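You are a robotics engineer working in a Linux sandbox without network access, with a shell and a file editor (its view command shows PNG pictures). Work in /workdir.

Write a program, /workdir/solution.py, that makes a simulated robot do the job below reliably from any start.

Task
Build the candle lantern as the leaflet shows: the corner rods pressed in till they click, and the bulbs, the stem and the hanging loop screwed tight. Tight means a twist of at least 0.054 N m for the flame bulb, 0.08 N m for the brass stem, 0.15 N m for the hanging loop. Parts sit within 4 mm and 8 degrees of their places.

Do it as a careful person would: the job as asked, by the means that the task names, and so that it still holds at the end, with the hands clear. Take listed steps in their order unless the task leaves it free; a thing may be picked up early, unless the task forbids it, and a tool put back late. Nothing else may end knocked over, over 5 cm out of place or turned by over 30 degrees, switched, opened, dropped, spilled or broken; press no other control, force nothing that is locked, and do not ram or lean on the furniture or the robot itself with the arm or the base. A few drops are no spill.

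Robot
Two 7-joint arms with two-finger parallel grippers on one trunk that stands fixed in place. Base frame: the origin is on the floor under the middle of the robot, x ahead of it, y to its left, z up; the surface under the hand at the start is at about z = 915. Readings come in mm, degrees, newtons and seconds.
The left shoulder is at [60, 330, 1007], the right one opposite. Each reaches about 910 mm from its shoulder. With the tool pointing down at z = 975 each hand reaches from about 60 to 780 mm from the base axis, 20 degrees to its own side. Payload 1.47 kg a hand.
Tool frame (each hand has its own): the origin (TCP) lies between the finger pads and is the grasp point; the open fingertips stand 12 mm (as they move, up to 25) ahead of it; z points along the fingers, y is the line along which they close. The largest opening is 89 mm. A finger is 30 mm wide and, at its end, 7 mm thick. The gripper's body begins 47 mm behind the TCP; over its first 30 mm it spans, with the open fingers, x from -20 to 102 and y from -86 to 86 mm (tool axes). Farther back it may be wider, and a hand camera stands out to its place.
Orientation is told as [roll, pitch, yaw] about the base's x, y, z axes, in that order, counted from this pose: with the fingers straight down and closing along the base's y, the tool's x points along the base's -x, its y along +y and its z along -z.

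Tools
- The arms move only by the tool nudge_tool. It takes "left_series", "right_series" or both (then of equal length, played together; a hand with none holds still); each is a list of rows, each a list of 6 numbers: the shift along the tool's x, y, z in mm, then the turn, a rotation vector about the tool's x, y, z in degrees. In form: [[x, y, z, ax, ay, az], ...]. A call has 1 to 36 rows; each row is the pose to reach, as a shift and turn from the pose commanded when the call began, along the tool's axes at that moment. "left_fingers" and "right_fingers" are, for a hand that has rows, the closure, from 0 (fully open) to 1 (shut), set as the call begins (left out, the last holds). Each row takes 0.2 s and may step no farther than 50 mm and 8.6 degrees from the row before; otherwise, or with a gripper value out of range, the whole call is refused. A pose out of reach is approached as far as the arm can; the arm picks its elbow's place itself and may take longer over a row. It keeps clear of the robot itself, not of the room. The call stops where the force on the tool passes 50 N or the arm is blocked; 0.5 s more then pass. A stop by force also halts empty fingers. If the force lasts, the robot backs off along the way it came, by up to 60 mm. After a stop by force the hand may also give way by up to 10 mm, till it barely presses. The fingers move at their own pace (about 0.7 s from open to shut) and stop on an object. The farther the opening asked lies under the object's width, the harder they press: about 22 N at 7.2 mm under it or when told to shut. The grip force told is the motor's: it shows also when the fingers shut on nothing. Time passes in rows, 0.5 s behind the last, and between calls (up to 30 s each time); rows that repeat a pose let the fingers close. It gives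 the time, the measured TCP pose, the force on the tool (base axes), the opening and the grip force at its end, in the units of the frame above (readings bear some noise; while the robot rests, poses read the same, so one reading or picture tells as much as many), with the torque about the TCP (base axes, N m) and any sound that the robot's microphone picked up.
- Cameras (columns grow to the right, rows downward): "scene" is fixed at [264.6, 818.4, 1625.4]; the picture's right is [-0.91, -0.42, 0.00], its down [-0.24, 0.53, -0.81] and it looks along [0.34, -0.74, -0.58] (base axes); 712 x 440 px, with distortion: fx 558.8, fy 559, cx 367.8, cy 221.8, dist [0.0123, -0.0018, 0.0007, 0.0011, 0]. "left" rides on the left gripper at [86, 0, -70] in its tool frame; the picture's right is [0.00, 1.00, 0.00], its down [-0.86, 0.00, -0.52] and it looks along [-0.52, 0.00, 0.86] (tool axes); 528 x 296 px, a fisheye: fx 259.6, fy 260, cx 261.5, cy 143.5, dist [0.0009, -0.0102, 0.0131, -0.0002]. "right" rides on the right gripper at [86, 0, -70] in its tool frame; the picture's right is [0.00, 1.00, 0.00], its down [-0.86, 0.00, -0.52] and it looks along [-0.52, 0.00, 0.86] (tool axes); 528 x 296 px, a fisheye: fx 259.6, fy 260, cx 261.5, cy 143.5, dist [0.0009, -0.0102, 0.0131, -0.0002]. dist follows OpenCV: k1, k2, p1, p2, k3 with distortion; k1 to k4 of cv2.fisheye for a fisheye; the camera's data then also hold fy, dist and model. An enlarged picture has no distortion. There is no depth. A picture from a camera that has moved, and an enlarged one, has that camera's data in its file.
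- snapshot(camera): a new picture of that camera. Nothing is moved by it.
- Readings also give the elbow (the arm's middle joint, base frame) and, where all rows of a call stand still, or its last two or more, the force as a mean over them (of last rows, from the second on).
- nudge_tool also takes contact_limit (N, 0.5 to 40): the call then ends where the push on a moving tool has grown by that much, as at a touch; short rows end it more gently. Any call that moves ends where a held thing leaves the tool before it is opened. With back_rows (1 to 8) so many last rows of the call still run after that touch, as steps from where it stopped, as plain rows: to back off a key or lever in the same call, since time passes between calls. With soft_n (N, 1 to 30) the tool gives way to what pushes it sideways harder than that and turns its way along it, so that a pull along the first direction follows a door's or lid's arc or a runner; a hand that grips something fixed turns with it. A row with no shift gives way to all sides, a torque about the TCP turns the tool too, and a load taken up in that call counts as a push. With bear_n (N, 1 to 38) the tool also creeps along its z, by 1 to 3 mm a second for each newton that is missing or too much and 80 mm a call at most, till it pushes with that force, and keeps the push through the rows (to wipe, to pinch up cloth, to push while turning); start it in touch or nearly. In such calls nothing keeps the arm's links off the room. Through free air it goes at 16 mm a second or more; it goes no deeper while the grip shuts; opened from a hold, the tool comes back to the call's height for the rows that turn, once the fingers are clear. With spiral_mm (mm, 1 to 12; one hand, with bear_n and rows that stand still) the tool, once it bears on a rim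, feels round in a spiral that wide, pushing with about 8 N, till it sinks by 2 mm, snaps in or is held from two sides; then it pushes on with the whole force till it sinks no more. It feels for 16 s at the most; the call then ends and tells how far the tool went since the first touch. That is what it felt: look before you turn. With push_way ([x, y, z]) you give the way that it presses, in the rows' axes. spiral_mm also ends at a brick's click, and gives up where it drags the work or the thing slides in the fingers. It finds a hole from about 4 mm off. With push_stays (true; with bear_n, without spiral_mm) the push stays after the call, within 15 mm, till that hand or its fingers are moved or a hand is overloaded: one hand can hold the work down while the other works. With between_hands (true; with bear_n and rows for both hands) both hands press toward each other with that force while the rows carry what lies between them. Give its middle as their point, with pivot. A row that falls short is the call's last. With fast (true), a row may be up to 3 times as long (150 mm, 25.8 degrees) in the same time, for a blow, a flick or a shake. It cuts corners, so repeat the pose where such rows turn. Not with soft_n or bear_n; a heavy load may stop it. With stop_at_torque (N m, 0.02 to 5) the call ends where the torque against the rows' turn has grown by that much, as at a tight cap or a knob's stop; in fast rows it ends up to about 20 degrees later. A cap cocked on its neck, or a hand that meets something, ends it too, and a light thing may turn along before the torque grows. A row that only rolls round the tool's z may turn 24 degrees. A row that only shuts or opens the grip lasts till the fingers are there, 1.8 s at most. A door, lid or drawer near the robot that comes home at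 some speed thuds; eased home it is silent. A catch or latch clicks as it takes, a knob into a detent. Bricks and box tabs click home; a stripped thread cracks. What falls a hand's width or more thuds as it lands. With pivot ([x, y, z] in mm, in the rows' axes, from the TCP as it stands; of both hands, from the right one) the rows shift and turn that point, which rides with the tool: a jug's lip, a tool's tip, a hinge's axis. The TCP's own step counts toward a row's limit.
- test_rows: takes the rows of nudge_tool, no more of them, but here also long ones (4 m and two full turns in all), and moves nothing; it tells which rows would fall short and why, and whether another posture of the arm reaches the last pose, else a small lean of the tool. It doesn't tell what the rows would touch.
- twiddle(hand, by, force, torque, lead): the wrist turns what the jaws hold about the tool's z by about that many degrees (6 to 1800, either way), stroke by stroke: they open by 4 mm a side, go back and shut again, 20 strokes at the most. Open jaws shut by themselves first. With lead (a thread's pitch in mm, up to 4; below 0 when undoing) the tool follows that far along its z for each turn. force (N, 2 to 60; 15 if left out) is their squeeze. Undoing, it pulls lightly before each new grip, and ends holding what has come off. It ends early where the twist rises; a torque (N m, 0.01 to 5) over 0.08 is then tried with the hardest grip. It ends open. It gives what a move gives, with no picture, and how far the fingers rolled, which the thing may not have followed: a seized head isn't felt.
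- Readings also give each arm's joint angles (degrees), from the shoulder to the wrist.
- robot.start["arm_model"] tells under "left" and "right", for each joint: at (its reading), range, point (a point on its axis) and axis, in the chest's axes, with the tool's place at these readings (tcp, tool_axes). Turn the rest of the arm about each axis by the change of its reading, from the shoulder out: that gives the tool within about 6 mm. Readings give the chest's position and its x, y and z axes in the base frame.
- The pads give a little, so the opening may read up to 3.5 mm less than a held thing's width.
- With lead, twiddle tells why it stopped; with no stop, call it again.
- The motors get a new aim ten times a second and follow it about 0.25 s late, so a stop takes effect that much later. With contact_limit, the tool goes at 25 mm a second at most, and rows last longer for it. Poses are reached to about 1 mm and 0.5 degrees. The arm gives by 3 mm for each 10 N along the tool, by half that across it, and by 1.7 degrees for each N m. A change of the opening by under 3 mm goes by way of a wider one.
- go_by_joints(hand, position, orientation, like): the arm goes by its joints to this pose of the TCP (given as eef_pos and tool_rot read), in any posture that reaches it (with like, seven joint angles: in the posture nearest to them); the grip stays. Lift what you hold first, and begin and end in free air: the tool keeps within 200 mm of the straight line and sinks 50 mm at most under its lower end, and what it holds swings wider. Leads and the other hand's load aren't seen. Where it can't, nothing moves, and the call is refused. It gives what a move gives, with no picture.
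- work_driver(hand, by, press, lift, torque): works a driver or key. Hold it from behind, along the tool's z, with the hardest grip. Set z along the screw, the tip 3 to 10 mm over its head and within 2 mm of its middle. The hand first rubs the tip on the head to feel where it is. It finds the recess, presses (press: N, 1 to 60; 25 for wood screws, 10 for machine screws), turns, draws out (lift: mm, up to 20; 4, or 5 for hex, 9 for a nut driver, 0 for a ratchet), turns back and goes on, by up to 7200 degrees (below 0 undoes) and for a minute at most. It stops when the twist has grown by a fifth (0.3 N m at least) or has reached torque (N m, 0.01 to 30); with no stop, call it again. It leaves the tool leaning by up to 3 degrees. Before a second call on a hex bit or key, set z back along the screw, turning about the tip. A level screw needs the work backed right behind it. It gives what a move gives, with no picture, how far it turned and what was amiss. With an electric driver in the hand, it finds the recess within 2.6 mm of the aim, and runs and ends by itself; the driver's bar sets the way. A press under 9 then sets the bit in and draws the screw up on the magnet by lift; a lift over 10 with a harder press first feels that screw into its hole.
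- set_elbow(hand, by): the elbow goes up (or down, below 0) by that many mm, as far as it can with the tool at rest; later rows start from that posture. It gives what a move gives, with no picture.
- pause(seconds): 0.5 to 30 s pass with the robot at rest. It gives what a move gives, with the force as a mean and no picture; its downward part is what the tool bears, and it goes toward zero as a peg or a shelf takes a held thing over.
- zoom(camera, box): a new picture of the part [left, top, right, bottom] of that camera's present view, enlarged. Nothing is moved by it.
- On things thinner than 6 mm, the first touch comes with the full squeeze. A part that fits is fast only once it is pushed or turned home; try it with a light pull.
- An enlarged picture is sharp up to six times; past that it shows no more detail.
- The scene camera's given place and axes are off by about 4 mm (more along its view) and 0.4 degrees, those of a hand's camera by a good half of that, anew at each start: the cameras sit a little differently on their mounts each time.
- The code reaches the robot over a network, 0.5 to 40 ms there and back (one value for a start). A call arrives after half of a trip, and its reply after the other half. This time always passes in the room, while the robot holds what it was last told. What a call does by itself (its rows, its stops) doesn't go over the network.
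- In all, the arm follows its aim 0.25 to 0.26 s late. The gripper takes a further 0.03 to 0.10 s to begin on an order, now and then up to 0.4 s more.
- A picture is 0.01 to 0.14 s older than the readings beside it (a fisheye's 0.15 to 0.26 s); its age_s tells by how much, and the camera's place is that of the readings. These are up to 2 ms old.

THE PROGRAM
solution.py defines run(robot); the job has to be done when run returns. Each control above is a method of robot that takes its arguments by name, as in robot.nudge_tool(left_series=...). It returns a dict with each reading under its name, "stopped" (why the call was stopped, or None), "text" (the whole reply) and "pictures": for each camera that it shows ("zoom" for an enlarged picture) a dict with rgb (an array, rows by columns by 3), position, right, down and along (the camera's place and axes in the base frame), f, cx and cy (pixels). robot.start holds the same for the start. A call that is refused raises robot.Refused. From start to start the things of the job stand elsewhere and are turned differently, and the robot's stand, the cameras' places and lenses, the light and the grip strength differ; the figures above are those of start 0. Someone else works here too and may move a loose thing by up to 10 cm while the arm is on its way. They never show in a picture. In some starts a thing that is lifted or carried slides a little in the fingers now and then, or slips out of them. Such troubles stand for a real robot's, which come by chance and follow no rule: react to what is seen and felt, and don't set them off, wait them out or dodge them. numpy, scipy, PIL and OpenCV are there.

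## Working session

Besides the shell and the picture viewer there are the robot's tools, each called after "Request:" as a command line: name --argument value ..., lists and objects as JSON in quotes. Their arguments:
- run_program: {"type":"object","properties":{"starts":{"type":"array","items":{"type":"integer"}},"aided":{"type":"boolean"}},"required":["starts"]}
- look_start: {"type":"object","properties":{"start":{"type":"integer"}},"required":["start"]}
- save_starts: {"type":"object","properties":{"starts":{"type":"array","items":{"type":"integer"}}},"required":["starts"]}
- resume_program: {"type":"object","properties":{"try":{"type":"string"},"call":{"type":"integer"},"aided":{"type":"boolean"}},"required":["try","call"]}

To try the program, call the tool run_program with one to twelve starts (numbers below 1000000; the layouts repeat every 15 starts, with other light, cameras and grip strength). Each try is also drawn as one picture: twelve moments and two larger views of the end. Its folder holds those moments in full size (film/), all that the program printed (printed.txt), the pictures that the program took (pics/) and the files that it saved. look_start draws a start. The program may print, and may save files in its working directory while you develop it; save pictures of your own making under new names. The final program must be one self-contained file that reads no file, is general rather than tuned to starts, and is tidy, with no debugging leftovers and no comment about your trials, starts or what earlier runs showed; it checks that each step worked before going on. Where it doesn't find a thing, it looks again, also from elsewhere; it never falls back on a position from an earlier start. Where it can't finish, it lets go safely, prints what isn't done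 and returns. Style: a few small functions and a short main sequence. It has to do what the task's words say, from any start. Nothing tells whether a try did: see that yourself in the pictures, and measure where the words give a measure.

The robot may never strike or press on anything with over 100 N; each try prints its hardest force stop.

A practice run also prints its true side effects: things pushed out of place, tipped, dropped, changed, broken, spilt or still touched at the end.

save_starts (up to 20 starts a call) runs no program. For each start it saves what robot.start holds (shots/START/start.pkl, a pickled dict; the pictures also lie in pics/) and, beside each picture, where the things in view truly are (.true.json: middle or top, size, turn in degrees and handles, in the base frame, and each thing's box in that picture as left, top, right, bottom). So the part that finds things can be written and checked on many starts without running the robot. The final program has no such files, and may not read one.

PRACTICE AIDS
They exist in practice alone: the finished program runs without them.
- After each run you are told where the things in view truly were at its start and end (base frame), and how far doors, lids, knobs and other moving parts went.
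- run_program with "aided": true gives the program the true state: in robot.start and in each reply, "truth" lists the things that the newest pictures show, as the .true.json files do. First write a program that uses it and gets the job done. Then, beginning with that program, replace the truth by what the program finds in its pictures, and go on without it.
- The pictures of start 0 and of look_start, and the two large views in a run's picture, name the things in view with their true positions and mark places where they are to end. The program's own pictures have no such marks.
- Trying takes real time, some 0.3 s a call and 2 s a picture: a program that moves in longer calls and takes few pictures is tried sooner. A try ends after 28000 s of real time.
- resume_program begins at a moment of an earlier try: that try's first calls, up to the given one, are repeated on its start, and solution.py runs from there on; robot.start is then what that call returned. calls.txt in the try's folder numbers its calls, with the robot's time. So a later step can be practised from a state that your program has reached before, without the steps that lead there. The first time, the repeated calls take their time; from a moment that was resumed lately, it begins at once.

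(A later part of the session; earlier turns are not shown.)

```bash
cd /workdir && ls runs/020_start46 | grep -v '^o[0-9]' && cat runs/020_start46/printed.txt && cut -c1-200 runs/020_start46/log.txt | tail -150
```

```text
calls.txt
film
film.png
log.txt
pics
printed.txt
solution.py
trace.txt
zooms.pkl
The lantern is built.
283 712s host base <391.9,137.3,-0.4 y1.1 l0.2> 0.51 [-1.1 -0.26 -1.46 0.14 -0.04 -0.37]
283 712s host cross <392.3,137.3,31.3 y-1.0 l0.9> 0.72 [0.29 0.02 0.74 -0.07 0.15 2.29]
283 712s skew -2.2
286 714s host cross <392.7,136.6,31.8 y-1.1 l0.8> 0.77 [0.39 -0.69 0.51 0.03 0.14 -0.07]
295 725s host base <391.9,137.4,-0.6 y1.1 l0.2> 0.53 [-0.65 0.8 -1.41 0.09 -0.04 0]
295 725s host cross <392.5,137.3,31.3 y1.2 l0.8> 0.8 [0.55 -0.01 0.91 -0.16 -0.05 2.31]
295 725s skew 0
295 725s room rosette 30.4 238.6
295 725s room loop 29.5 233.7
295 725s plan rod 27 right 60 6 <696.5,-224.3,7.5 y-1.2 l0.0>
297 732s locate rod <695.5,-222.0,7.6 y-1.0 l0.4> 0.84 [-0.99 2.3]
301 738s  at grasp 0.3 [0.1 -1.2 0.4]
302 739s took rod right 6 o 12 g 25.1 [-15.6 0.22 124.7]
307 744s load rod [-0.8 0.19 -0.37 0.11 1.46 0.14] 0.84
307 744s host base <393.6,138.0,1.6 y1.0 l0.5> 0.76 [1.16 0.61 1.2 0.26 -0.17 -0.12]
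309 748s  down [-0.33 -0.73 -1.47] [-0.7 -0.3 0.1]
312 750s check rod [1.21 -1.09 -2.03 0.07 -0.13 -0.35] 0.95
312 750s plan rod 27 right 300 6 <694.3,-274.6,7.5 y-1.5 l0.0>
314 756s locate rod <694.8,-272.9,8.0 y1.8 l1.0> 0.87 [0.5 1.78]
317 760s  at grasp 0.8 [-0.7 -0.4 -0.6]
318 761s took rod right 6 o 11.8 g 25.9 [-15.3 -0.77 124.5]
324 768s load rod [1.49 0.42 -1.17 -0.41 -0.31 -0.05] 0.92
324 768s host base <393.6,136.4,1.9 y1.2 l0.7> 0.84 [-0.04 -1.64 0.37 0.25 -0.03 0.16]
327 773s  down [-1 -0.44 -1.3] [-2.2 -4.5 -0.3]
330 776s check rod [0.73 1.12 -0.47 0.28 0.05 -0.08] 0.92
330 776s plan rod 26.5 right 45 12 <698.5,-173.6,7.5 y-2.3 l0.0>
332 780s locate rod <697.7,-170.8,8.0 y-9.2 l1.0> 0.79 [-0.82 2.83]
335 784s  at grasp 0.3 [0 0.5 -0.4]
336 785s took rod right 12 o 11.8 g 25.2 [-29.8 -0.55 122.5]
341 791s load rod [-0.68 0.77 -0.65 -0.06 0.38 -0.03] 0.87
341 791s host base <391.6,135.8,-0.2 y1.2 l0.5> 0.75 [-2.02 -0.51 -2.1 -0.19 0.12 -0.01]
343 795s  down [-0.27 0.29 -0.54] [0 -0.1 -1.2]
346 797s check rod [-0.33 0.71 -2.1 -0.11 -0.14 0.04] 0.92
346 797s plan rod 26.5 right 15 12 <699.1,-122.9,7.5 y-1.9 l0.0>
348 801s locate rod <698.5,-121.4,7.8 y-5.1 l0.7> 0.86 [-0.61 1.52]
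352 806s  at grasp 1.1 [-1 0.2 -0.2]
353 808s took rod right 12 o 11.9 g 25.3 [-28.8 -0.14 123.5]
358 812s load rod [-0.17 -0.1 -0.42 -0.13 0.71 0.05] 0.8
358 812s host base <391.5,137.3,-1.5 y1.1 l0.5> 0.75 [-0.02 1.42 -1.29 -0.02 -0.14 -0.1]
361 817s  down [-0.61 -0.06 0.45] [0.1 -0.1 -0.6]
364 819s check rod [-1.42 -0.16 -0.86 -0 -0.14 -0.04] 0.84
364 819s plan stem 28.4 right 45 6 <692.2,-324.8,7.5 y-1.4 l0.0>
366 824s locate stem <692.8,-321.1,7.3 y-2.1 l0.5> 0.81 [0.58 3.7]
371 831s  at grasp -0 [-0.6 -0.8 0.3]
372 832s took stem right 6 o 13.5 g 27 [-17 -0.1 146.2]
377 838s load stem [-0.6 0.66 -0.49 -0.2 -0.43 -0.05] 0.85
377 838s host base <392.8,137.8,0.3 y1.1 l0.4> 0.75 [1.32 0.52 1.72 -0.07 0.14 -0]
379 842s  down [-0.71 -0.77 0.73] [-1.6 -2.2 -0.8]
382 844s check stem [1.06 0.61 -2.25 1.04 -0.84 -0.19] 0.72
386 852s host base <391.5,134.6,-1.2 y1.6 l0.3> 0.65 [-1.39 -3.16 -1.47 -0.19 0.15 0.48]
390 926s    ! twiddle fingers rolled: 1240.0 | strokes: 8
391 957s    ! twiddle fingers rolled: 234.0 | strokes: 4 | stopped: the twist at the wrist rose to the torque asked for
391 957s tight stem True [1474]
392 958s plan top frame 32.1 left 0 0 <431.4,354.0,0.0 y2.8 l0.0>
394 961s locate top frame <433.0,355.8,0.3 y2.5 l0.0> 0.57 [1.65 1.79]
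397 964s  at grasp 0 [-1 -0.4 -0.3]
398 965s took top frame left 0 o 27.8 g 26.4 [-0.23 -0.57 77.5]
402 970s  slid? 0.69 0.7 [-0.85 1 -0.2 0.24 0.83 -0.04]
402 970s load top frame [-0.81 0.98 -0.21 0.22 0.79 -0.05] 0.69
402 970s host base <390.9,135.3,-1.8 y1.4 l0.3> 0.71 [-0.64 0.72 -0.6 -0.11 0.11 -0.13]
404 974s  down [-0.28 -0.25 2.31] [-0.5 -0.6 -3.2]
405 976s  bear [-0.48 -0.55 1.91] [-1.4 0.5 10.6]
408 979s check top frame [-0.3 -0.06 2.08 0.36 -0.3 0.08] 0.76
408 979s plan rosette 30.4 left 315 0 <559.3,304.7,0.5 y43.8 l0.0>
410 982s locate rosette <559.7,304.1,0.2 y41.6 l0.0> 0.9 [0.45 -0.64]
413 986s  at grasp -2.5 [-0.2 -0.7 1.4]
415 988s took rosette left 0 o 36.1 g 25.9 [-0.55 0.04 25.4]
419 992s load rosette [0.31 1.09 -0.92 0.3 0.24 -0.01] 0.85
419 992s host base <391.7,134.3,-0.2 y1.5 l0.1> 0.69 [0.84 -1 1.65 -0.17 -0.31 0.07]
422 997s  down [0.03 -0.14 0.67] [-0.1 0.6 -0.2]
425 999s check rosette [0.99 -0.69 2.37 -0.38 0.06 -0.34] 0.83
425 999s plan loop 30.2 left 0 0 <312.6,-81.9,0.0 y-23.3 l0.0>
428 1003s locate loop <313.2,-85.1,-0.2 y-30.3 l0.0> 0.85 [0.61 -3.23]
430 1006s  at grasp -0.4 [0.3 -0.2 -0.9]
431 1007s took loop left 0 o 6.4 g 27.3 [0.3 0.02 46]
435 1011s load loop [-0.39 0.8 -0.13 -0.09 -0.68 -0.01] 0.78
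435 1011s host base <391.7,135.6,-0.4 y1.5 l0.2> 0.68 [0.04 1.3 -0.18 0.23 0.06 0.03]
437 1015s  down [-1.04 -0.29 -0.06] [-0.3 -0.1 0]
440 1017s check loop [-1.74 -0.15 -0.92 0.6 0.08 1.45] 0.88
442 1018s host base <391.6,135.1,-0.4 y1.5 l0.2> 0.73 [-0.15 -0.52 -0.02 -0.03 0.02 -0.04]
447 1029s stroke None 0 <391.1,134.2,283.0 y-110.6 l179.9> [-3.1 1.5 3.3] [0.02 0.05 0.02]
452 1043s stroke None 112 <391.5,135.2,280.9 y-110.7 l179.8> [-2.5 4.5 4.1] [0.06 0.09 0.02]
456 1056s stroke None 292 <391.8,136.0,278.5 y-110.4 l179.8> [-0.3 5.2 2] [-0.04 0.04 0.04]
460 1070s stroke None 472 <392.0,135.9,276.9 y-110.1 l179.8> [-2.3 5.7 4] [0 0.11 0.04]
465 1084s stroke None 652 <392.3,136.0,276.8 y-110.4 l179.9> [-4.1 6.6 3.6] [0.09 0.18 0.05]
469 1097s stroke None 832 <393.2,136.1,276.6 y-110.2 l179.9> [-3.5 6.7 2.5] [0.04 0.04 0.02]
474 1112s stroke None 1012 <393.5,134.7,276.4 y-110.6 l179.8> [-4.2 6.7 2.4] [0.19 0.23 0]
478 1125s stroke None 1192 <394.3,135.2,276.3 y-110.5 l179.9> [-1.9 6.9 2.3] [0.14 0.22 0]
482 1135s    ! nudge_tool stopped in row 10 (left hand): the torque grew by the amount asked; the commanded pose is now the measured one
482 1135s stroke stopped in row 10 (left hand): the torque grew by the amount 1372 <393.4,136.7,274.8 y26.4 l179.9> [-0.8 1.6 0] [0.01 0 -0.01]
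490 1143s   twist -0 <393.3,136.6,274.8 y26.4 l179.8> 6.5 [-1.6 2.8 0.4]
499 1152s   twist 0.05 <393.3,136.7,274.8 y24.6 l179.8> 6.5 [-0.6 2.9 0]
508 1161s   twist 0.06 <393.3,136.8,274.8 y22.9 l179.7> 6.5 [-2 3.7 0.3]
517 1170s   twist 0.07 <393.3,136.9,274.8 y20.6 l179.7> 6.5 [-2.4 3.4 0]
526 1178s   twist 0.06 <393.3,137.0,274.8 y18.6 l179.7> 6.5 [-1.6 3.5 0]
535 1187s   twist 0.06 <393.3,137.1,274.8 y16.8 l179.7> 6.5 [-1.4 3.2 -0.3]
544 1196s   twist 0.07 <392.9,137.2,274.9 y14.6 l179.7> 6.5 [-1.7 2.9 -0.2]
553 1204s   twist 0.08 <393.1,137.2,274.9 y12.7 l179.6> 6.5 [-4.3 5.1 1]
562 1213s   twist 0.07 <393.0,137.4,274.9 y10.7 l179.6> 6.5 [-2 4.3 0.7]
571 1222s   twist 0.09 <393.0,137.3,274.9 y8.8 l179.8> 6.5 [-3.1 6.1 0.5]
580 1231s   twist 0.08 <393.2,137.4,274.9 y6.8 l179.6> 6.5 [-3.6 4.4 0.1]
589 1239s   twist 0.08 <393.3,137.5,274.9 y4.8 l179.6> 6.5 [-2.3 5.4 0.3]
598 1248s   twist 0.07 <393.3,137.6,274.9 y2.8 l179.6> 6.5 [-0.4 4.4 0.7]
607 1257s   twist 0.08 <393.3,137.6,274.9 y1.1 l179.6> 6.5 [-0.9 4.9 -0.8]
616 1266s   twist 0.08 <393.4,137.7,274.9 y-1.2 l179.7> 6.5 [0 4 0.1]
625 1274s   twist 0.09 <393.4,137.8,274.9 y-3.0 l179.6> 6.5 [-1 4.4 0.3]
634 1283s   twist 0.08 <393.7,137.7,275.1 y-5.2 l179.6> 6.5 [-2.8 5.1 0.5]
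643 1292s   twist 0.1 <393.7,137.9,275.1 y-7.2 l179.6> 6.5 [-0.2 5.1 0.2]
652 1301s   twist 0.09 <393.7,137.9,275.1 y-9.2 l179.6> 6.5 [0.2 4.3 0.2]
661 1309s   twist 0.09 <393.8,138.0,275.1 y-11.1 l179.6> 6.5 [-0.2 5 0.8]
664 1312s    ! nudge_tool stopped in row 2 (left hand): the torque grew by the amount asked; the commanded pose is now the measured one
664 1312s stroke stopped in row 2 (left hand): the torque grew by the amount  1455 <393.8,138.2,275.1 y-14.9 l179.6> [0.1 2 0.3] [-0.07 0.01 -0.09]
672 1320s   twist -0.03 <393.9,138.4,274.9 y-14.7 l179.6> 6.5 [-1.1 1.3 0.2]
681 1328s   twist 0.07 <394.0,138.6,274.9 y-16.6 l179.7> 6.5 [0.6 -0.3 -0.1]
690 1337s   twist 0.07 <394.0,138.7,274.8 y-18.6 l179.7> 6.5 [-0.8 0.8 -0.1]
699 1346s   twist 0.1 <394.0,138.7,274.8 y-20.5 l179.7> 6.5 [1.1 3 -0.3]
708 1355s   twist 0.11 <394.0,138.8,274.8 y-22.6 l179.7> 6.5 [1.5 1.8 -0.6]
717 1363s   twist 0.09 <394.0,138.8,274.8 y-24.7 l179.7> 6.5 [0.6 2.4 -1]
726 1372s   twist 0.08 <394.0,138.9,274.8 y-26.5 l179.7> 6.5 [2.4 2.9 0.4]
735 1381s   twist 0.1 <394.1,138.8,274.8 y-28.5 l179.7> 6.5 [1.3 2.7 -0.4]
744 1390s   twist 0.11 <394.1,138.9,274.8 y-30.5 l179.7> 6.5 [1.7 2 0.2]
753 1398s   twist 0.12 <394.1,139.0,274.8 y-32.5 l179.7> 6.5 [1 3 -0.5]
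762 1407s   twist 0.12 <394.1,139.1,274.7 y-34.4 l179.7> 6.5 [2.9 2.9 -0.3]
771 1416s   twist 0.13 <394.4,139.1,274.8 y-36.6 l179.6> 6.5 [-1.3 4.9 -0.3]
780 1424s   twist 0.13 <394.3,139.2,274.8 y-38.4 l179.6> 6.5 [1.7 3.2 -0.4]
789 1433s   twist 0.12 <394.3,139.3,274.7 y-40.5 l179.7> 6.5 [1 2 0.4]
798 1442s   twist 0.14 <394.3,139.6,274.6 y-42.4 l179.6> 6.5 [1.7 2.6 0.8]
807 1451s   twist 0.13 <394.4,139.8,274.6 y-44.5 l179.7> 6.5 [1.9 2.3 -0.2]
816 1459s   twist 0.15 <394.4,139.7,274.6 y-46.5 l179.6> 6.5 [2.9 3.4 1.4]
825 1468s   twist 0.16 <394.5,139.8,274.6 y-48.4 l179.6> 6.5 [2.5 4.3 -1.1]
834 1477s   twist 0.13 <394.5,139.8,274.7 y-50.3 l179.6> 6.5 [2.5 4.2 0.3]
843 1486s   twist 0.17 <394.6,139.8,274.7 y-52.2 l179.5> 6.5 [3.5 3.5 0.4]
846 1488s    ! nudge_tool stopped in row 2 (left hand): the torque grew by the amount asked; the commanded pose is now the measured one
846 1488s stroke stopped in row 2 (left hand): the torque grew by the amount  1496 <394.8,139.9,274.7 y-56.2 l179.6> [0 0.6 0.3] [0 0.02 -0.19]
854 1496s   twist -0.07 <394.8,140.1,274.7 y-55.8 l179.7> 6.5 [-2.1 -0.3 -0.1]
863 1505s   twist 0.14 <394.9,140.2,274.7 y-57.6 l179.7> 6.5 [0.7 0 -0.1]
872 1514s   twist 0.12 <395.1,140.0,274.7 y-59.4 l179.8> 6.5 [-0.1 0.4 -1.3]
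881 1522s   twist 0.14 <395.1,139.9,274.8 y-61.5 l179.6> 6.5 [2.9 2.3 0]
890 1531s   twist 0.14 <395.2,140.1,274.8 y-63.4 l179.7> 6.5 [1 -0.3 0.2]
899 1540s   twist 0.16 <395.2,140.0,274.8 y-65.2 l179.8> 6.5 [2.4 3.6 -0.1]
908 1548s   twist 0.19 <395.5,139.9,274.8 y-67.6 l179.5> 6.5 [2.4 2.8 -0.2]
917 1557s   twist 0.17 <395.5,139.9,274.8 y-69.4 l179.5> 6.5 [2.4 1.7 0]
926 1566s   twist 0.18 <395.6,139.9,274.8 y-71.4 l179.5> 6.5 [2.3 3.2 -0.5]
935 1575s   twist 0.19 <395.2,140.0,274.9 y-73.4 l179.6> 6.5 [4.3 1 -0.1]
944 1583s   twist 0.2 <395.2,140.0,274.9 y-75.4 l179.5> 6.5 [3.8 1.7 -0.3]
953 1592s   twist 0.18 <395.4,140.0,274.9 y-77.3 l179.6> 6.5 [2.5 2.8 -0.6]
962 1601s   twist 0.2 <395.5,140.0,274.9 y-79.5 l179.6> 6.2 [1.9 2.7 -0.5]
971 1610s   twist 0.2 <395.5,140.1,274.9 y-81.2 l179.7> 6.7 [3.8 1.3 0]
980 1618s   twist 0.21 <395.6,140.0,274.9 y-83.3 l179.6> 6.3 [4.5 1.4 -0.6]
981 1620s tight loop True [1525.5]
```

View /workdir/runs/020_start46/film.png

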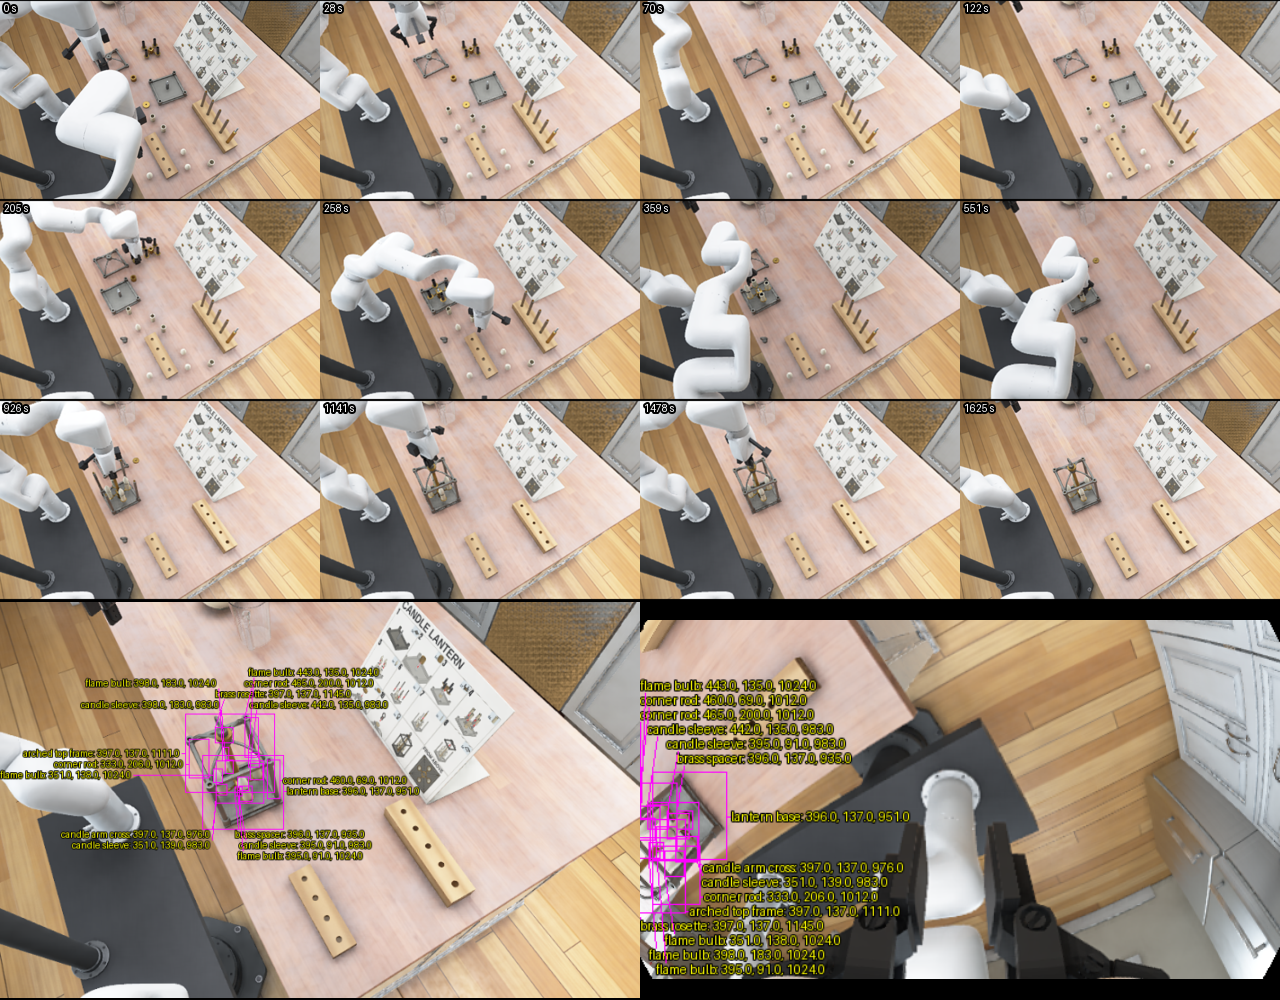

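```bash
cd /workdir && for s in 45 50; do echo == $s; grep -E "stroke|twist|tight|twiddle|TROUBLE|skew" runs/020_start$s/log.txt | awk '/twist [-0-9]/ && !/twiddle/ {printf "%s(%s) ", $4,$6; next} {print}' | cut -c1-1200; done
```

```text
== 45
241 462s    ! twiddle fingers rolled: 905.0 | strokes: 8 | stopped: the twist at the wrist rose to the torque asked for
241 462s tight bulb True [905]
283 576s    ! twiddle fingers rolled: 910.0 | strokes: 8 | stopped: the twist at the wrist rose to the torque asked for
283 576s tight bulb True [910]
311 679s    ! twiddle fingers rolled: 891.0 | strokes: 8 | stopped: the twist at the wrist rose to the torque asked for
311 679s tight bulb True [891]
340 775s    ! twiddle fingers rolled: 885.0 | strokes: 8 | stopped: the twist at the wrist rose to the torque asked for
340 775s tight bulb True [885]
343 777s skew -3.5
357 792s skew 0.5
498 1048s    ! twiddle fingers rolled: 1240.0 | strokes: 8
499 1078s    ! twiddle fingers rolled: 184.0 | strokes: 4 | stopped: the twist at the wrist rose to the torque asked for
499 1078s tight stem True [1424]
573 1166s stroke None 0 <534.8,125.2,281.3 y-103.2 l179.9> [0.7 0.4 2.7] [0.01 0.02 0.01]
577 1180s stroke None 49 <534.7,125.3,279.4 y-103.4 l179.9> [1.5 1 1.8] [0.04 -0.13 0.03]
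582 1193s stroke None 228 <535.4,125.6,277.1 y-103.4 l179.9> [-3.1 3.9 4] [0.04 0.09 0.02]
587 1207s stroke None 408 <536.0,125.6,276.7 y-103.5 l180.0> [-3.4 7.5 3.6] [0.13 0.17 0]
591 1221s stroke None 589 <536.4,126.2,276.3 y-103.2 l179.9> [-1.1 6.5 2.1] [0.02 0.15 0.02]
596 1236s stroke None 769 <537.3,126.1,276.1 y-103.1 l179.9> [-0.8 8.4 1.6] [0.23 0.17 0]
601 1250s stroke None 949 <537.7,125.7,275.6 y-103.7 l179.2> [-3.3 6.5 3.8] [-0.06 0.31 -0.02]
605 1263s stroke None 1130 <537.5,123.7,275.1 y-103.2 l179.3> [-5.6 2.9 1.8] [0.06 0.32 0.01]
610 1277s stroke stopped in row 11 (left hand): the torque grew by the amount 1310 <536.1,123.8,274.5 y-62.9 l178.9> [-4.4 1.7 -0.5] [-0.1 -0.03 -0.06]
-0.03(y-62.8) 0.05(y-64.8) 0.06(y-66.6) 0.06(y-68.7) 0.07(y-70.9) 0.07(y-72.9) 0.06(y-74.8) 0.06(y-76.7) 0.05(y-78.8) 0.07(y-80.8) 0.07(y-82.7) 0.07(y-84.7) 0.08(y-86.8) 0.08(y-88.5) 0.1(y-90.9) 0.07(y-92.6) 0.09(y-94.7) 0.08(y-96.9) 0.09(y-98.8) 0.08(y-100.7) 794 1458s stroke stopped in row 2 (left hand): the torque grew by the amount  1489 <536.6,122.8,274.7 y76.5 l179.2> [0.8 0.2 0.4] [0 0.11 -0.12]
-0.03(y76.7) 0.06(y74.8) 0.06(y72.8) 0.09(y70.5) 0.09(y68.6) 0.1(y66.7) 0.08(y64.8) 0.13(y62.6) 0.12(y60.6) 0.12(y58.8) 0.11(y56.7) 0.08(y55.0) 0.12(y52.8) 0.12(y51.0) 0.13(y48.9) 0.15(y46.7) 0.11(y44.8) 0.12(y42.7) 0.13(y40.9) 0.14(y38.9) 976 1637s stroke stopped in row 2 (left hand): the torque grew by the amount  1529 <536.0,122.9,275.0 y33.7 l179.6> [1 0 1.2] [0.11 0.07 -0.21]
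-0.06(y34.0) 0.14(y32.5) 0.15(y30.7) 0.15(y28.7) 0.16(y26.6) 0.16(y24.6) 0.17(y22.5) 0.16(y20.7) 0.17(y18.7) 0.17(y16.6) 0.18(y14.5) 0.17(y12.7) 0.19(y10.4) 0.19(y8.6) 0.2(y6.6) 0.21(y4.7) 0.22(y2.8) 1129 1787s tight loop True [1563.1]
== 50
190 403s    ! twiddle fingers rolled: 884.0 | strokes: 8 | stopped: the twist at the wrist rose to the torque asked for
190 403s tight bulb True [884]
213 495s    ! twiddle fingers rolled: 891.0 | strokes: 8 | stopped: the twist at the wrist rose to the torque asked for
213 495s tight bulb True [891]
235 592s    ! twiddle fingers rolled: 899.0 | strokes: 8 | stopped: the twist at the wrist rose to the torque asked for
235 592s tight bulb True [899]
262 700s    ! twiddle fingers rolled: 915.0 | strokes: 8 | stopped: the twist at the wrist rose to the torque asked for
262 700s tight bulb True [915]
265 703s skew -2.4
275 716s skew 0.1
408 957s    ! twiddle fingers rolled: 1060.0 | strokes: 7
409 998s    ! twiddle fingers rolled: 364.0 | strokes: 5 | stopped: the twist at the wrist rose to the torque asked for
409 998s tight stem True [1424]
466 1076s stroke None 0 <532.1,118.0,281.1 y-104.5 l179.9> [0.3 -0.4 3] [-0.15 0.06 0]
470 1089s stroke None 106 <532.5,118.6,280.9 y-104.2 l179.9> [-0.4 -0.4 2.3] [0 0.08 0.04]
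475 1103s stroke None 286 <532.5,118.7,280.3 y-104.5 l179.8> [-0.6 2.5 2] [0.04 0.06 0.01]
479 1116s stroke None 466 <532.5,118.1,279.7 y-104.3 l179.9> [-3.1 1.7 2.3] [0.07 0.1 -0.02]
484 1130s stroke None 646 <532.8,118.6,279.1 y-104.2 l179.9> [-1.8 1.6 2.8] [-0.01 0.02 0.03]
489 1144s stroke None 826 <532.9,119.2,278.9 y-104.1 l179.9> [-4.6 4.6 3.3] [-0.03 0.08 0.01]
493 1157s stroke None 1007 <533.3,119.1,278.2 y-104.3 l179.9> [-5.3 3.7 4.7] [-0.02 0.12 -0.02]
498 1171s stroke None 1187 <534.4,118.9,278.4 y-104.3 l179.6> [-4.4 6.9 3.2] [-0.02 0.1 0.03]
502 1183s stroke stopped in row 19 (left hand): the torque grew by the amount 1367 <534.1,122.3,277.7 y-11.9 l179.4> [-3.5 5.6 -1.5] [-0.16 -0.08 -0.03]
-0.02(y-11.8) 0.04(y-13.5) 0.06(y-15.6) 0.06(y-17.6) 0.06(y-19.6) 0.07(y-21.8) 0.07(y-23.8) 0.09(y-25.6) 0.07(y-27.7) 0.07(y-29.7) 0.08(y-31.6) 0.08(y-33.8) 0.08(y-35.7) 0.08(y-37.5) 0.07(y-39.6) 0.08(y-41.6) 0.1(y-43.6) 0.09(y-45.8) 0.1(y-47.7) 0.08(y-49.6) 684 1361s stroke stopped in row 2 (left hand): the torque grew by the amount  1494 <536.2,123.0,277.3 y-53.9 l179.3> [-0.1 1 0.3] [-0.06 0.05 -0.17]
-0.04(y-53.8) 0.06(y-55.6) 0.07(y-57.5) 0.07(y-59.4) 0.06(y-61.4) 0.06(y-63.6) 0.09(y-65.6) 0.09(y-67.5) 0.1(y-69.4) 0.13(y-71.6) 0.12(y-73.5) 0.12(y-75.3) 0.15(y-77.5) 0.13(y-79.2) 0.13(y-81.3) 0.14(y-83.3) 0.15(y-85.6) 0.14(y-87.3) 0.15(y-89.3) 0.16(y-91.3) 868 1544s stroke stopped in row 2 (left hand): the torque grew by the amount  1536 <537.1,122.8,277.5 y86.3 l179.2> [0.4 0 -0.4] [0.01 0.06 -0.11]
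-0.04(y86.5) 0.13(y84.6) 0.14(y82.7) 0.14(y80.9) 0.16(y78.8) 0.17(y76.7) 0.17(y74.9) 0.2(y72.8) 0.2(y70.8) 0.19(y68.8) 0.18(y67.1) 0.2(y64.8) 0.23(y62.6) 985 1660s tight loop True [1560]
```

```bash
cd /workdir && echo == 47; grep -A40 "plan stem" runs/020_start47/log.txt | cut -c1-200 | head -70; echo == 49;  grep -A200 "plan rod" runs/020_start49/log.txt | cut -c1-200 | head -90
```

```text
== 47
387 869s plan stem 27.2 right 60 -12 <604.3,-282.7,7.5 y-11.5 l0.0>
389 873s locate stem <604.5,-280.3,7.3 y-16.1 l0.5> 0.78 [0.17 2.37]
392 878s  at grasp -1 [-0.4 0.4 -0.8]
393 880s took stem right -12 o 14.3 g 25.7 [32.1 0.68 143.3]
398 887s load stem [-0.06 -0.84 -0.11 0.49 0.73 -0.09] 0.91
398 887s host base <519.7,127.5,-0.9 y35.9 l0.2> 0.73 [-0.36 -1.62 -0.76 -0.43 0.22 -0.17]
402 892s  down [-0.67 -0.53 7.71] [-0.4 -0.4 -0.1]
403 893s  bear [-1.17 -0.73 7.61] [-0.9 -0.6 6.1]
410 899s  down [-0.42 -0.99 8.01] [0.6 -0.1 -1]
411 901s  bear [-0.62 -1.59 8.01] [-0.7 -0.3 5.7]
418 907s  down [0.19 -0.47 7.91] [-0.2 0.9 -0.2]
419 908s  bear [-0.01 -0.77 7.81] [-0.6 0.3 5.5]
425 913s  down [-0.18 -0.28 7.71] [0.1 -0.5 -0.3]
426 915s  bear [-0.68 0.02 8.11] [-0.3 1.1 6.4]
433 921s  down [-0.56 -0.17 7.81] [-0.3 0.1 0.2]
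434 923s  bear [-0.26 -0.77 7.81] [-2.2 0.1 5.1]
441 928s  down [-0 0.46 7.91] [0.3 -1 -0.3]
442 930s  bear [-0.1 0.16 7.81] [-0.5 -0.1 6.8]
449 936s  down [-0.63 -0.02 7.71] [0.4 0.4 -0.9]
450 938s  bear [-0.53 -0.42 7.71] [-0.5 -0.6 6.3]
457 944s  down [0.07 -0.51 7.51] [0.2 0.4 -0.6]
458 946s  bear [-0.03 -0.71 7.51] [-0.7 -0.1 7.2]
465 951s  down [-0.71 -0.05 7.51] [0.4 0.2 0.3]
466 953s  bear [-1.11 -0.35 7.51] [0.1 0.4 5.5]
473 958s  down [-0.77 -0.53 7.81] [-1.1 0.1 0.3]
474 960s  bear [-0.97 -0.43 7.71] [-0.5 -0.1 5.6]
475 961s TROUBLE the stem did not go into its place
480 971s TROUBLE the stem met something where it was to be put down
484 975s TROUBLE the stem met something where it was to be put down
488 979s TROUBLE the stem met something where it was to be put down
491 982s TROUBLE the stem met something where it was to be put down
494 986s TROUBLE the stem met something where it was to be put down
497 989s TROUBLE the stem met something where it was to be put down
502 994s TROUBLE the stem met something where it was to be put down
506 998s TROUBLE the stem met something where it was to be put down
511 1002s TROUBLE the stem met something where it was to be put down
514 1006s TROUBLE the stem met something where it was to be put down
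519 1010s TROUBLE the stem met something where it was to be put down
== 49
319 734s plan rod 30.8 right 60 0 <631.4,-203.1,7.5 y-0.3 l0.0>
322 746s locate rod <631.4,-199.4,7.7 y12.6 l1.5> 0.88 [-0.06 3.69]
326 752s  at grasp 0.4 [-1.4 -0.3 0.1]
328 754s took rod right 0 o 12.3 g 21.8 [-0.62 -0.6 125.2]
333 759s load rod [-0.25 -1.23 -0.12 -0.23 0.23 0.02] 0.85
333 759s host base <524.6,114.5,0.6 y-13.4 l0.2> 0.79 [1.22 1.88 0.46 0.14 -0.42 -2.13]
336 763s  down [-0.33 -0.39 -0.05] [-2.2 -2.1 0.4]
339 765s check rod [0.88 1.44 -1.28 0.17 0.09 -0.07] 0.95
339 765s plan rod 30.4 right 60 0 <631.8,-151.7,7.5 y-0.1 l0.0>
341 770s locate rod <629.9,-149.9,7.9 y3.2 l0.5> 0.84 [-1.92 1.79]
344 774s  at grasp 1.2 [0.3 0.1 -0.4]
347 777s took rod right 0 o 11.8 g 23.5 [-0.48 -0.04 125.9]
352 782s load rod [-0.31 -1.86 0.28 -0.48 0.92 0] 0.82
352 782s host base <524.8,117.5,0.8 y-12.7 l0.4> 0.75 [-0.43 3.02 0.22 0.15 -0.15 0.64]
354 785s  down [0.38 0.15 -0.41] [-2.7 -1.8 -0.3]
357 788s check rod [1.36 -0.74 0.77 0.28 0.02 -0.54] 0.92
357 788s plan rod 26.8 right 45 12 <633.8,-100.8,7.5 y-0.1 l0.0>
359 791s locate rod <630.0,-99.6,7.9 y-4.7 l0.5> 0.82 [-3.75 1.19]
363 796s  at grasp 0.2 [0.6 0.4 -0.8]
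366 799s took rod right 12 o 12 g 23.7 [-29 -0.9 122.8]
371 804s load rod [-0.98 -1.67 -0.15 -0.57 -0.09 0.05] 0.91
371 804s host base <519.8,114.6,0.5 y-12.8 l0.3> 0.73 [-4.33 -3.91 -0.28 -0.07 0.05 -0.04]
374 809s  down [0.56 0.04 0.09] [1.9 2.3 0.2]
377 811s check rod [-0.19 -0.61 0.05 -0.23 -0.51 -0.23] 0.91
377 811s plan rod 25.5 left 315 20 <633.4,-49.8,7.5 y-0.0 l0.0>
381 821s locate rod <632.5,-53.6,7.7 y5.7 l0.6> 0.84 [-0.89 -3.78]
384 826s  at grasp -0 [-0.4 0 0.1]
387 829s took rod left 20 o 12 g 23.5 [-47.6 -0.03 118.3]
392 833s load rod [-0.01 0.58 0.96 0.03 1.61 -0.06] 0.77
392 833s host base <523.6,112.2,-1.3 y-11.4 l0.2> 0.67 [4.29 -1.5 -1.73 -0.05 0.26 1.42]
397 839s  down [0.19 1.18 5.31] [0.5 0.1 1.2]
398 841s  bear [-0.81 1.38 5.51] [0.3 0.1 11.4]
401 844s  down [-0.11 -0.42 5.41] [0 0.3 0.7]
402 846s  bear [0.69 -0.42 4.91] [0.4 -0.3 10.4]
405 849s  down [-0.11 -0.52 5.31] [0.5 0.7 1]
406 850s  bear [0.59 -0.72 5.31] [0.1 0.9 11.9]
409 854s  down [1.22 -0.12 5.41] [-0.8 -0.1 0.2]
410 855s  bear [1.42 -0.82 5.21] [-1.3 -0.5 10.9]
414 860s  down [1.06 1.08 5.51] [-0.8 0.4 1]
415 861s  bear [1.56 0.48 5.11] [0.6 0 11.1]
419 865s  down [0.22 -0.3 5.41] [0 0.8 -0.1]
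420 867s  bear [0.32 -0.4 5.31] [-0.3 -0.2 10.8]
423 870s  down [-0.25 -0.24 5.51] [0.1 0.3 -0.1]
424 872s  bear [0.55 -0.14 5.41] [-1 0.1 12.4]
427 875s  down [0.75 0.66 5.31] [-0.9 -0.3 0.4]
428 877s  bear [1.25 0.26 5.21] [-1.6 -0.2 11.2]
432 881s  down [0.13 0.11 5.41] [0.5 -1 0.1]
433 883s  bear [1.03 -0.49 5.41] [0.3 -1.5 11.5]
438 887s  down [0.69 -0.42 5.31] [0.1 -0.4 0.7]
439 889s  bear [1.19 -0.52 5.21] [0.7 0.1 11.8]
440 890s TROUBLE the rod did not go into its place
444 896s TROUBLE the rod met something where it was to be put down
447 900s TROUBLE the rod met something where it was to be put down
451 904s TROUBLE the rod met something where it was to be put down
454 908s TROUBLE the rod met something where it was to be put down
457 911s TROUBLE the rod met something where it was to be put down
460 915s TROUBLE the rod met something where it was to be put down
463 920s TROUBLE the rod met something where it was to be put down
466 923s TROUBLE the rod met something where it was to be put down
470 928s TROUBLE the rod met something where it was to be put down
473 932s TROUBLE the rod met something where it was to be put down
476 936s TROUBLE the rod met something where it was to be put down
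```

```bash
cd /workdir && cat dev.py && grep -E "^(33[3-6]|35[2-5]|37[1-5]|39[0-9]|40[0-3]) " runs/020_start49/trace.txt | cut -c1-420; grep -E "mount|large" runs/020_start4[79]/log.txt | cut -c1-200
```

```text
import glob,json,time,pickle,sys,os
def log(*a,**k):
    import dbg;print(" ".join(dbg.fmt(x) for x in a))
for _f in sorted(glob.glob('/workdir/src/*.py')): exec(compile(open(_f).read(),_f,'exec'))
from PIL import Image
np.set_printoptions(precision=2,suppress=True,linewidth=170)
def load(f,corr=np.eye(4)):
    d=json.load(open(f[:-4]+'.json'));d['rgb']=np.array(Image.open(f).convert('RGB'));p=Picture(d);p.pose=p.given@corr;p.rgb=d['rgb'];p.name=f;return p
def zooms(run): return [load(f) for f in sorted(glob.glob(f'/workdir/runs/{run}*/pics/*zoom.png'))]
def overlay(pic,items,s=1.0,n=500,others=()):
    im=cv2.resize(getattr(pic,'rgb',pic.image.astype(np.uint8)),None,fx=s,fy=s,interpolation=cv2.INTER_CUBIC)
    for sh,po in items:
        P,_=sh.outline(po,pic.eye,n);P=P[pic.shows(P,others)]
        for u in (pic.project(P)+.5)*s-.5: cv2.circle(im,tuple((u*16).astype(int)),8,(0,255,0),-1,cv2.LINE_AA,4)
    return im
def sheet(ims,out='/workdir/v/a.png',cols=3):
    h=max(i.shape[0] for i in ims);w=max(i.shape[1] for i in ims)
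    ims=[np.pad(i,((0,h-i.shape[0]),(0,w-i.shape[1]),(0,0))) for i in ims]
    while len(ims)%cols:ims.append(ims[0]*0)
    Image.fromarray(np.vstack([np.hstack(ims[i:i+cols]) for i in range(0,len(ims),cols)])).save(out)
def side(pc,o,w,h,s):
    d=np.array(o[:2])-pc.eye[:2];d/=np.linalg.norm(d);e=np.array([d[1],-d[0],0])
    u,z=np.meshgrid(np.arange(-w*s,w*s)/s,np.arange(h[1]*s,h[0]*s,-1)/s)
    P=np.array([o[0],o[1],915])+u[...,None]*e+z[...,None]*[0,0,1]
    g=pc.project(P).astype(np.float32);im=cv2.remap(pc.rgb,g[...,0],g[...,1],cv2.INTER_CUBIC)
    st=5 if s>4 else 20
    for k in range(h[0],h[1]):
        if k%st==0: cv2.line(im,(0,int((h[1]-k)*s)),(im.shape[1],int((h[1]-k)*s)),(0,160,255),1);cv2.putText(im,str(k),(2,int((h[1]-k)*s)-2),0,.4,(255,0,0))
    for k in range(-w,w):
        if k%st==0: cv2.line(im,(int((k+w)*s),0),(int((k+w)*s),im.shape[0]),(0,160,255),1)
    return im
def ray(pc,u): return pc.pose[:3,:3]@np.append((np.asarray(u,float)-pc.centre)/pc.focal,1)
def onz(pc,u,z):
    d=ray(pc,u);return pc.eye+d*(z-pc.eye[2])/d[2]
def tri(obs):
    M=np.zeros((3,3));b=np.zeros(3)
    for pc,u in obs:
        d=unit(ray(pc,u));m=np.eye(3)-np.outer(d,d);M+=m;b+=m@pc.eye
    return np.linalg.solve(M,b)
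def Z(run):
    f=open(f'/workdir/runs/{run}/zooms.pkl','rb');o=[]
    while 1:
        try:o.append(pickle.load(f))
        except EOFError:return o
SHAPES={s.name:s for s in (BASE,SPACER,CROSS,SLEEVE,BULB,ROD,STEM,TOP,ROSETTE,LOOP,ROD_RACK,BULB_RACK,LEAFLET)}
def true_near(tr,name,p):
    c=[t for t in tr or [] if name.split()[-1] in t['name']]
    return min(c,key=lambda t:norm(np.array(t['centre'])-p)) if c else None
333 758.8 zoom right rows=0 {'camera': 'right', 'box': [213, 62, 309, 158]} p=[447.0, 61.5, 1098.6] r=[-0.3, 0.0, -129.1] F=[-0.4, 0.7, -0.7] M=[0.04, -0.01, 0.03] o=12.3 g=22.2 J=[32.6, 16.4, 15.9, 75.2, -4.1, 89.0, -2.9] 
334 760.5 nudge_tool right rows=1 {} p=[447.5, 65.6, 1079.3] r=[-0.3, 0.1, -129.1] F=[0.6, 0.3, -0.8] M=[0.03, 0.03, -0.02] o=12.3 g=21.6 J=[32.6, 16.3, 16.0, 78.5, -4.1, 85.8, -2.7] 
335 761.2 nudge_tool right rows=1 {} p=[446.6, 65.0, 1079.0] r=[-0.3, 0.1, -129.1] F=[0.6, 0.8, -0.4] M=[-0.01, 0.01, 0.01] o=12.3 g=21.7 J=[32.6, 16.0, 16.0, 78.9, -4.1, 85.6, -2.6] 
336 763.1 nudge_tool right rows=5 {'contact_limit': 5.0} p=[445.9, 64.6, 1060.5] r=[-0.2, 0.0, -129.1] F=[-2.2, -2.1, 0.4] M=[-0.03, -0.04, -0.01] o=12.3 g=21.7 J=[32.3, 15.4, 16.0, 82.8, -4.0, 82.4, -2.6] heard: snap | stopped in row 5 (right hand): touch
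352 781.5 zoom right rows=0 {'camera': 'right', 'box': [213, 62, 309, 157]} p=[571.5, 34.7, 1099.6] r=[0.2, 0.4, -151.5] F=[-0.2, -0.4, -1.0] M=[0.01, 0.01, -0.02] o=11.8 g=23.3 J=[33.0, 43.0, 7.5, 32.8, -5.6, 104.1, 8.6] 
353 783.4 nudge_tool right rows=1 {} p=[575.0, 36.6, 1078.8] r=[-0.4, -0.4, -151.5] F=[-0.1, 0.1, -0.8] M=[0.04, 0.01, -0.01] o=11.8 g=23.3 J=[32.0, 41.2, 8.0, 39.5, -4.9, 99.8, 8.8] 
354 785.3 nudge_tool right rows=5 {'contact_limit': 5.0} p=[575.6, 36.6, 1061.7] r=[-0.2, -0.4, -151.5] F=[-2.7, -1.8, -0.3] M=[-0.01, -0.03, -0.02] o=11.8 g=23.1 J=[31.4, 38.6, 8.1, 46.9, -4.7, 95.1, 8.9] heard: snap | stopped in row 5 (right hand): touch
355 786.5 nudge_tool right rows=2 {'right_fingers': 0.7494594594594595} p=[576.1, 37.2, 1061.7] r=[-0.2, -0.4, -151.5] F=[0.2, 0.6, 0.3] M=[-0.02, -0.02, 0.02] o=21.9 g=0.2 J=[31.5, 39.0, 8.0, 46.2, -4.8, 95.4, 8.9] 
371 804.0 zoom right rows=0 {'camera': 'right', 'box': [214, 95, 306, 187]} p=[477.2, 197.0, 1100.5] r=[0.3, 12.4, -128.0] F=[-0.4, 0.1, 0.2] M=[0.03, 0.02, -0.01] o=12.0 g=23.4 J=[43.9, 35.6, 15.1, 49.7, -9.9, 83.3, 3.5] 
372 806.0 nudge_tool right rows=1 {} p=[472.8, 194.7, 1082.1] r=[-0.1, 12.4, -128.0] F=[-0.5, 0.1, -0.5] M=[-0.02, 0.0, 0.01] o=12.0 g=23.4 J=[42.5, 32.2, 15.6, 58.4, -9.0, 78.0, 3.8] 
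373 806.8 nudge_tool right rows=1 {} p=[473.6, 195.8, 1081.3] r=[-0.1, 12.5, -128.1] F=[0.1, 0.1, 0.1] M=[0.01, 0.01, 0.01] o=12.0 g=23.4 J=[42.6, 32.5, 15.6, 58.0, -9.0, 78.0, 3.9] 
374 808.6 nudge_tool right rows=5 {'contact_limit': 5.0} p=[473.8, 195.3, 1062.1] r=[0.0, 12.7, -128.1] F=[1.9, 2.3, 0.2] M=[0.06, -0.1, 0.01] o=12.0 g=23.3 J=[41.8, 31.0, 15.6, 63.8, -8.9, 73.5, 4.1] heard: snap | stopped in row 5 (right hand): touch
375 809.7 nudge_tool right rows=2 {'right_fingers': 0.7494594594594595} p=[472.5, 195.6, 1061.9] r=[-0.3, 12.3, -128.1] F=[0.5, -0.1, 0.3] M=[0.02, -0.01, -0.02] o=21.9 g=0.1 J=[42.0, 31.4, 15.7, 62.9, -8.7, 74.4, 4.1] 
390 832.9 zoom left rows=0 {'camera': 'left', 'box': [119, 56, 403, 296]} p=[600.8, 161.4, 1093.1] r=[-0.4, 20.2, 161.5] F=[-0.1, -0.3, -0.7] M=[-0.01, -0.02, 0.01] o=12.0 g=23.7 J=[7.2, 1.2, 10.2, 101.6, -0.3, 56.9, -0.9] 
391 832.9 zoom left rows=0 {'camera': 'left', 'box': [165, 61, 354, 250]} p=[600.8, 161.4, 1093.1] r=[-0.4, 20.2, 161.5] F=[-0.1, -0.3, -0.7] M=[-0.01, -0.02, 0.01] o=12.0 g=23.7 J=[7.2, 1.2, 10.2, 101.6, -0.3, 56.9, -0.9] 
392 832.9 zoom left rows=0 {'camera': 'left', 'box': [216, 117, 305, 206]} p=[600.8, 161.4, 1093.1] r=[-0.4, 20.2, 161.5] F=[-0.1, -0.3, -0.7] M=[-0.01, -0.02, 0.01] o=12.0 g=23.7 J=[7.2, 1.2, 10.2, 101.6, -0.3, 56.9, -0.9] 
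393 835.1 nudge_tool left rows=2 {} p=[606.4, 160.6, 1085.8] r=[0.1, 19.2, 161.6] F=[0.7, -0.8, 13.1] M=[-0.05, 0.21, -0.02] o=12.0 g=23.6 J=[7.2, 3.1, 10.1, 100.2, -0.1, 57.5, -1.2] 
394 835.8 nudge_tool left rows=1 {} p=[607.2, 162.7, 1075.0] r=[0.0, 18.6, 161.5] F=[0.4, -1.8, 13.8] M=[-0.16, 0.12, 0.02] o=12.0 g=24.8 J=[7.1, 3.6, 10.0, 101.1, -0.2, 56.8, -1.4] 
395 836.5 nudge_tool left rows=1 {} p=[606.9, 162.7, 1075.0] r=[-0.1, 18.7, 161.5] F=[1.2, -1.9, 14.1] M=[-0.22, 0.08, 0.05] o=12.0 g=24.0 J=[7.1, 3.4, 10.0, 101.4, -0.2, 56.5, -1.4] 
396 837.2 nudge_tool left rows=1 {} p=[605.7, 162.9, 1074.7] r=[-0.2, 18.8, 161.5] F=[0.9, -1.7, 14.9] M=[-0.16, 0.02, 0.02] o=12.0 g=23.6 J=[7.1, 3.2, 10.1, 101.8, -0.3, 56.3, -1.3] 
397 838.9 nudge_tool left rows=5 {'contact_limit': 5.0} p=[605.8, 163.8, 1060.4] r=[-0.3, 18.0, 161.5] F=[0.5, 0.1, 1.2] M=[-0.05, -0.05, 0.02] o=12.0 g=23.5 J=[7.2, 3.9, 10.0, 102.9, -0.6, 55.4, -1.1] stopped in row 5 (left hand): touch
398 840.6 nudge_tool left rows=6 {'bear_n': 12, 'push_way': [-0.30901699437494745, 0.004979697520957324, 0.9510434794477451], 'soft_n': 2} p=[604.8, 164.0, 1060.6] r=[-0.5, 17.4, 161.5] F=[0.3, 0.1, 11.4] M=[0.01, 0.07, 0.05] o=12.0 g=24.3 J=[7.3, 4.0, 10.0, 102.5, -0.9, 56.1, -0.9] 
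399 841.5 nudge_tool left rows=2 {} p=[603.8, 164.7, 1064.3] r=[-0.4, 16.7, 161.5] F=[0.4, -0.3, 0.0] M=[0.02, 0.01, 0.0] o=12.0 g=23.8 J=[7.3, 4.3, 10.0, 101.2, -0.9, 57.9, -0.9] 
400 842.2 nudge_tool left rows=1 {} p=[607.7, 161.8, 1073.7] r=[0.1, 18.1, 161.7] F=[-1.1, 0.2, 0.0] M=[0.01, -0.01, -0.02] o=12.0 g=23.6 J=[7.2, 4.1, 10.1, 100.5, -0.3, 57.4, -1.1] 
401 843.8 nudge_tool left rows=5 {'contact_limit': 5.0} p=[607.3, 161.6, 1060.5] r=[0.1, 18.1, 161.7] F=[0.0, 0.3, 0.7] M=[0.0, 0.02, 0.0] o=12.0 g=23.6 J=[7.3, 4.2, 10.0, 102.6, -0.4, 55.2, -1.0] stopped in row 5 (left hand): touch
402 845.6 nudge_tool left rows=6 {'bear_n': 12, 'push_way': [-0.31067642963073183, -0.0016589620686425569, 0.950514283909903], 'soft_n': 2} p=[608.1, 161.6, 1060.0] r=[0.1, 17.9, 161.7] F=[0.4, -0.3, 10.4] M=[-0.01, 0.21, 0.0] o=12.0 g=23.5 J=[7.3, 4.6, 10.0, 102.1, -0.4, 55.5, -1.0] 
403 846.5 nudge_tool left rows=2 {} p=[607.4, 162.7, 1063.9] r=[0.0, 17.4, 161.7] F=[-0.5, -0.8, -0.4] M=[0.03, -0.01, -0.02] o=12.0 g=23.9 J=[7.3, 4.5, 10.0, 101.3, -0.5, 56.8, -1.0] 
runs/020_start47/log.txt:34 65s large leaflet 0.5 0.72 <844.0,57.9,0.0 y8.4 l0.0>
runs/020_start47/log.txt:34 65s large base 0.56 0.72 <517.5,129.1,0.0 y37.7 l0.0>
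runs/020_start47/log.txt:34 65s large full rod rack 0.62 0.8 <624.7,-180.9,0.0 y-11.8 l0.0>
runs/020_start47/log.txt:34 65s large cross 0.55 0.74 <662.0,364.0,0.0 y16.0 l0.0>
runs/020_start47/log.txt:34 65s large top frame 0.55 0.63 <462.4,375.3,0.0 y17.2 l0.0>
runs/020_start47/log.txt:34 65s large bulb rack 0.66 0.66 <419.4,-168.5,0.0 y0.8 l0.0>
runs/020_start47/log.txt:45 113s mount right [0.56 3 2.15 0.41 -0.37 0.3] <519.0,129.3,1.1 y35.9 l0.1> 0.9
runs/020_start47/log.txt:60 135s mount left [0.73 0.85 0.77 0.07 0.09 0.04] <518.6,130.8,-0.8 y36.3 l0.1> 0.82
runs/020_start49/log.txt:37 68s large leaflet 0.57 0.65 <809.2,202.6,0.0 y2.4 l0.0>
runs/020_start49/log.txt:37 68s large base 0.56 0.74 <522.8,115.2,0.0 y-11.8 l0.0>
runs/020_start49/log.txt:37 68s large full rod rack 0.58 0.86 <630.8,-151.0,0.0 y-0.3 l0.0>
runs/020_start49/log.txt:37 68s large cross 0.46 0.68 <613.9,396.1,0.0 y1.2 l0.0>
runs/020_start49/log.txt:37 68s large top frame 0.54 0.58 <420.9,413.6,0.0 y39.7 l0.0>
runs/020_start49/log.txt:37 68s large bulb rack 0.7 0.85 <420.0,-118.3,0.0 y-0.1 l0.0>
runs/020_start49/log.txt:48 116s mount right [1.1 4.24 -8.01 0.3 -0.37 1.07] <521.5,115.5,4.7 y-12.8 l0.3> 0.68
runs/020_start49/log.txt:65 139s mount left [-0.36 -2.56 6.92 -0.49 0.11 -0.63] <523.1,112.9,-2.6 y-11.3 l0.0> 0.62
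```

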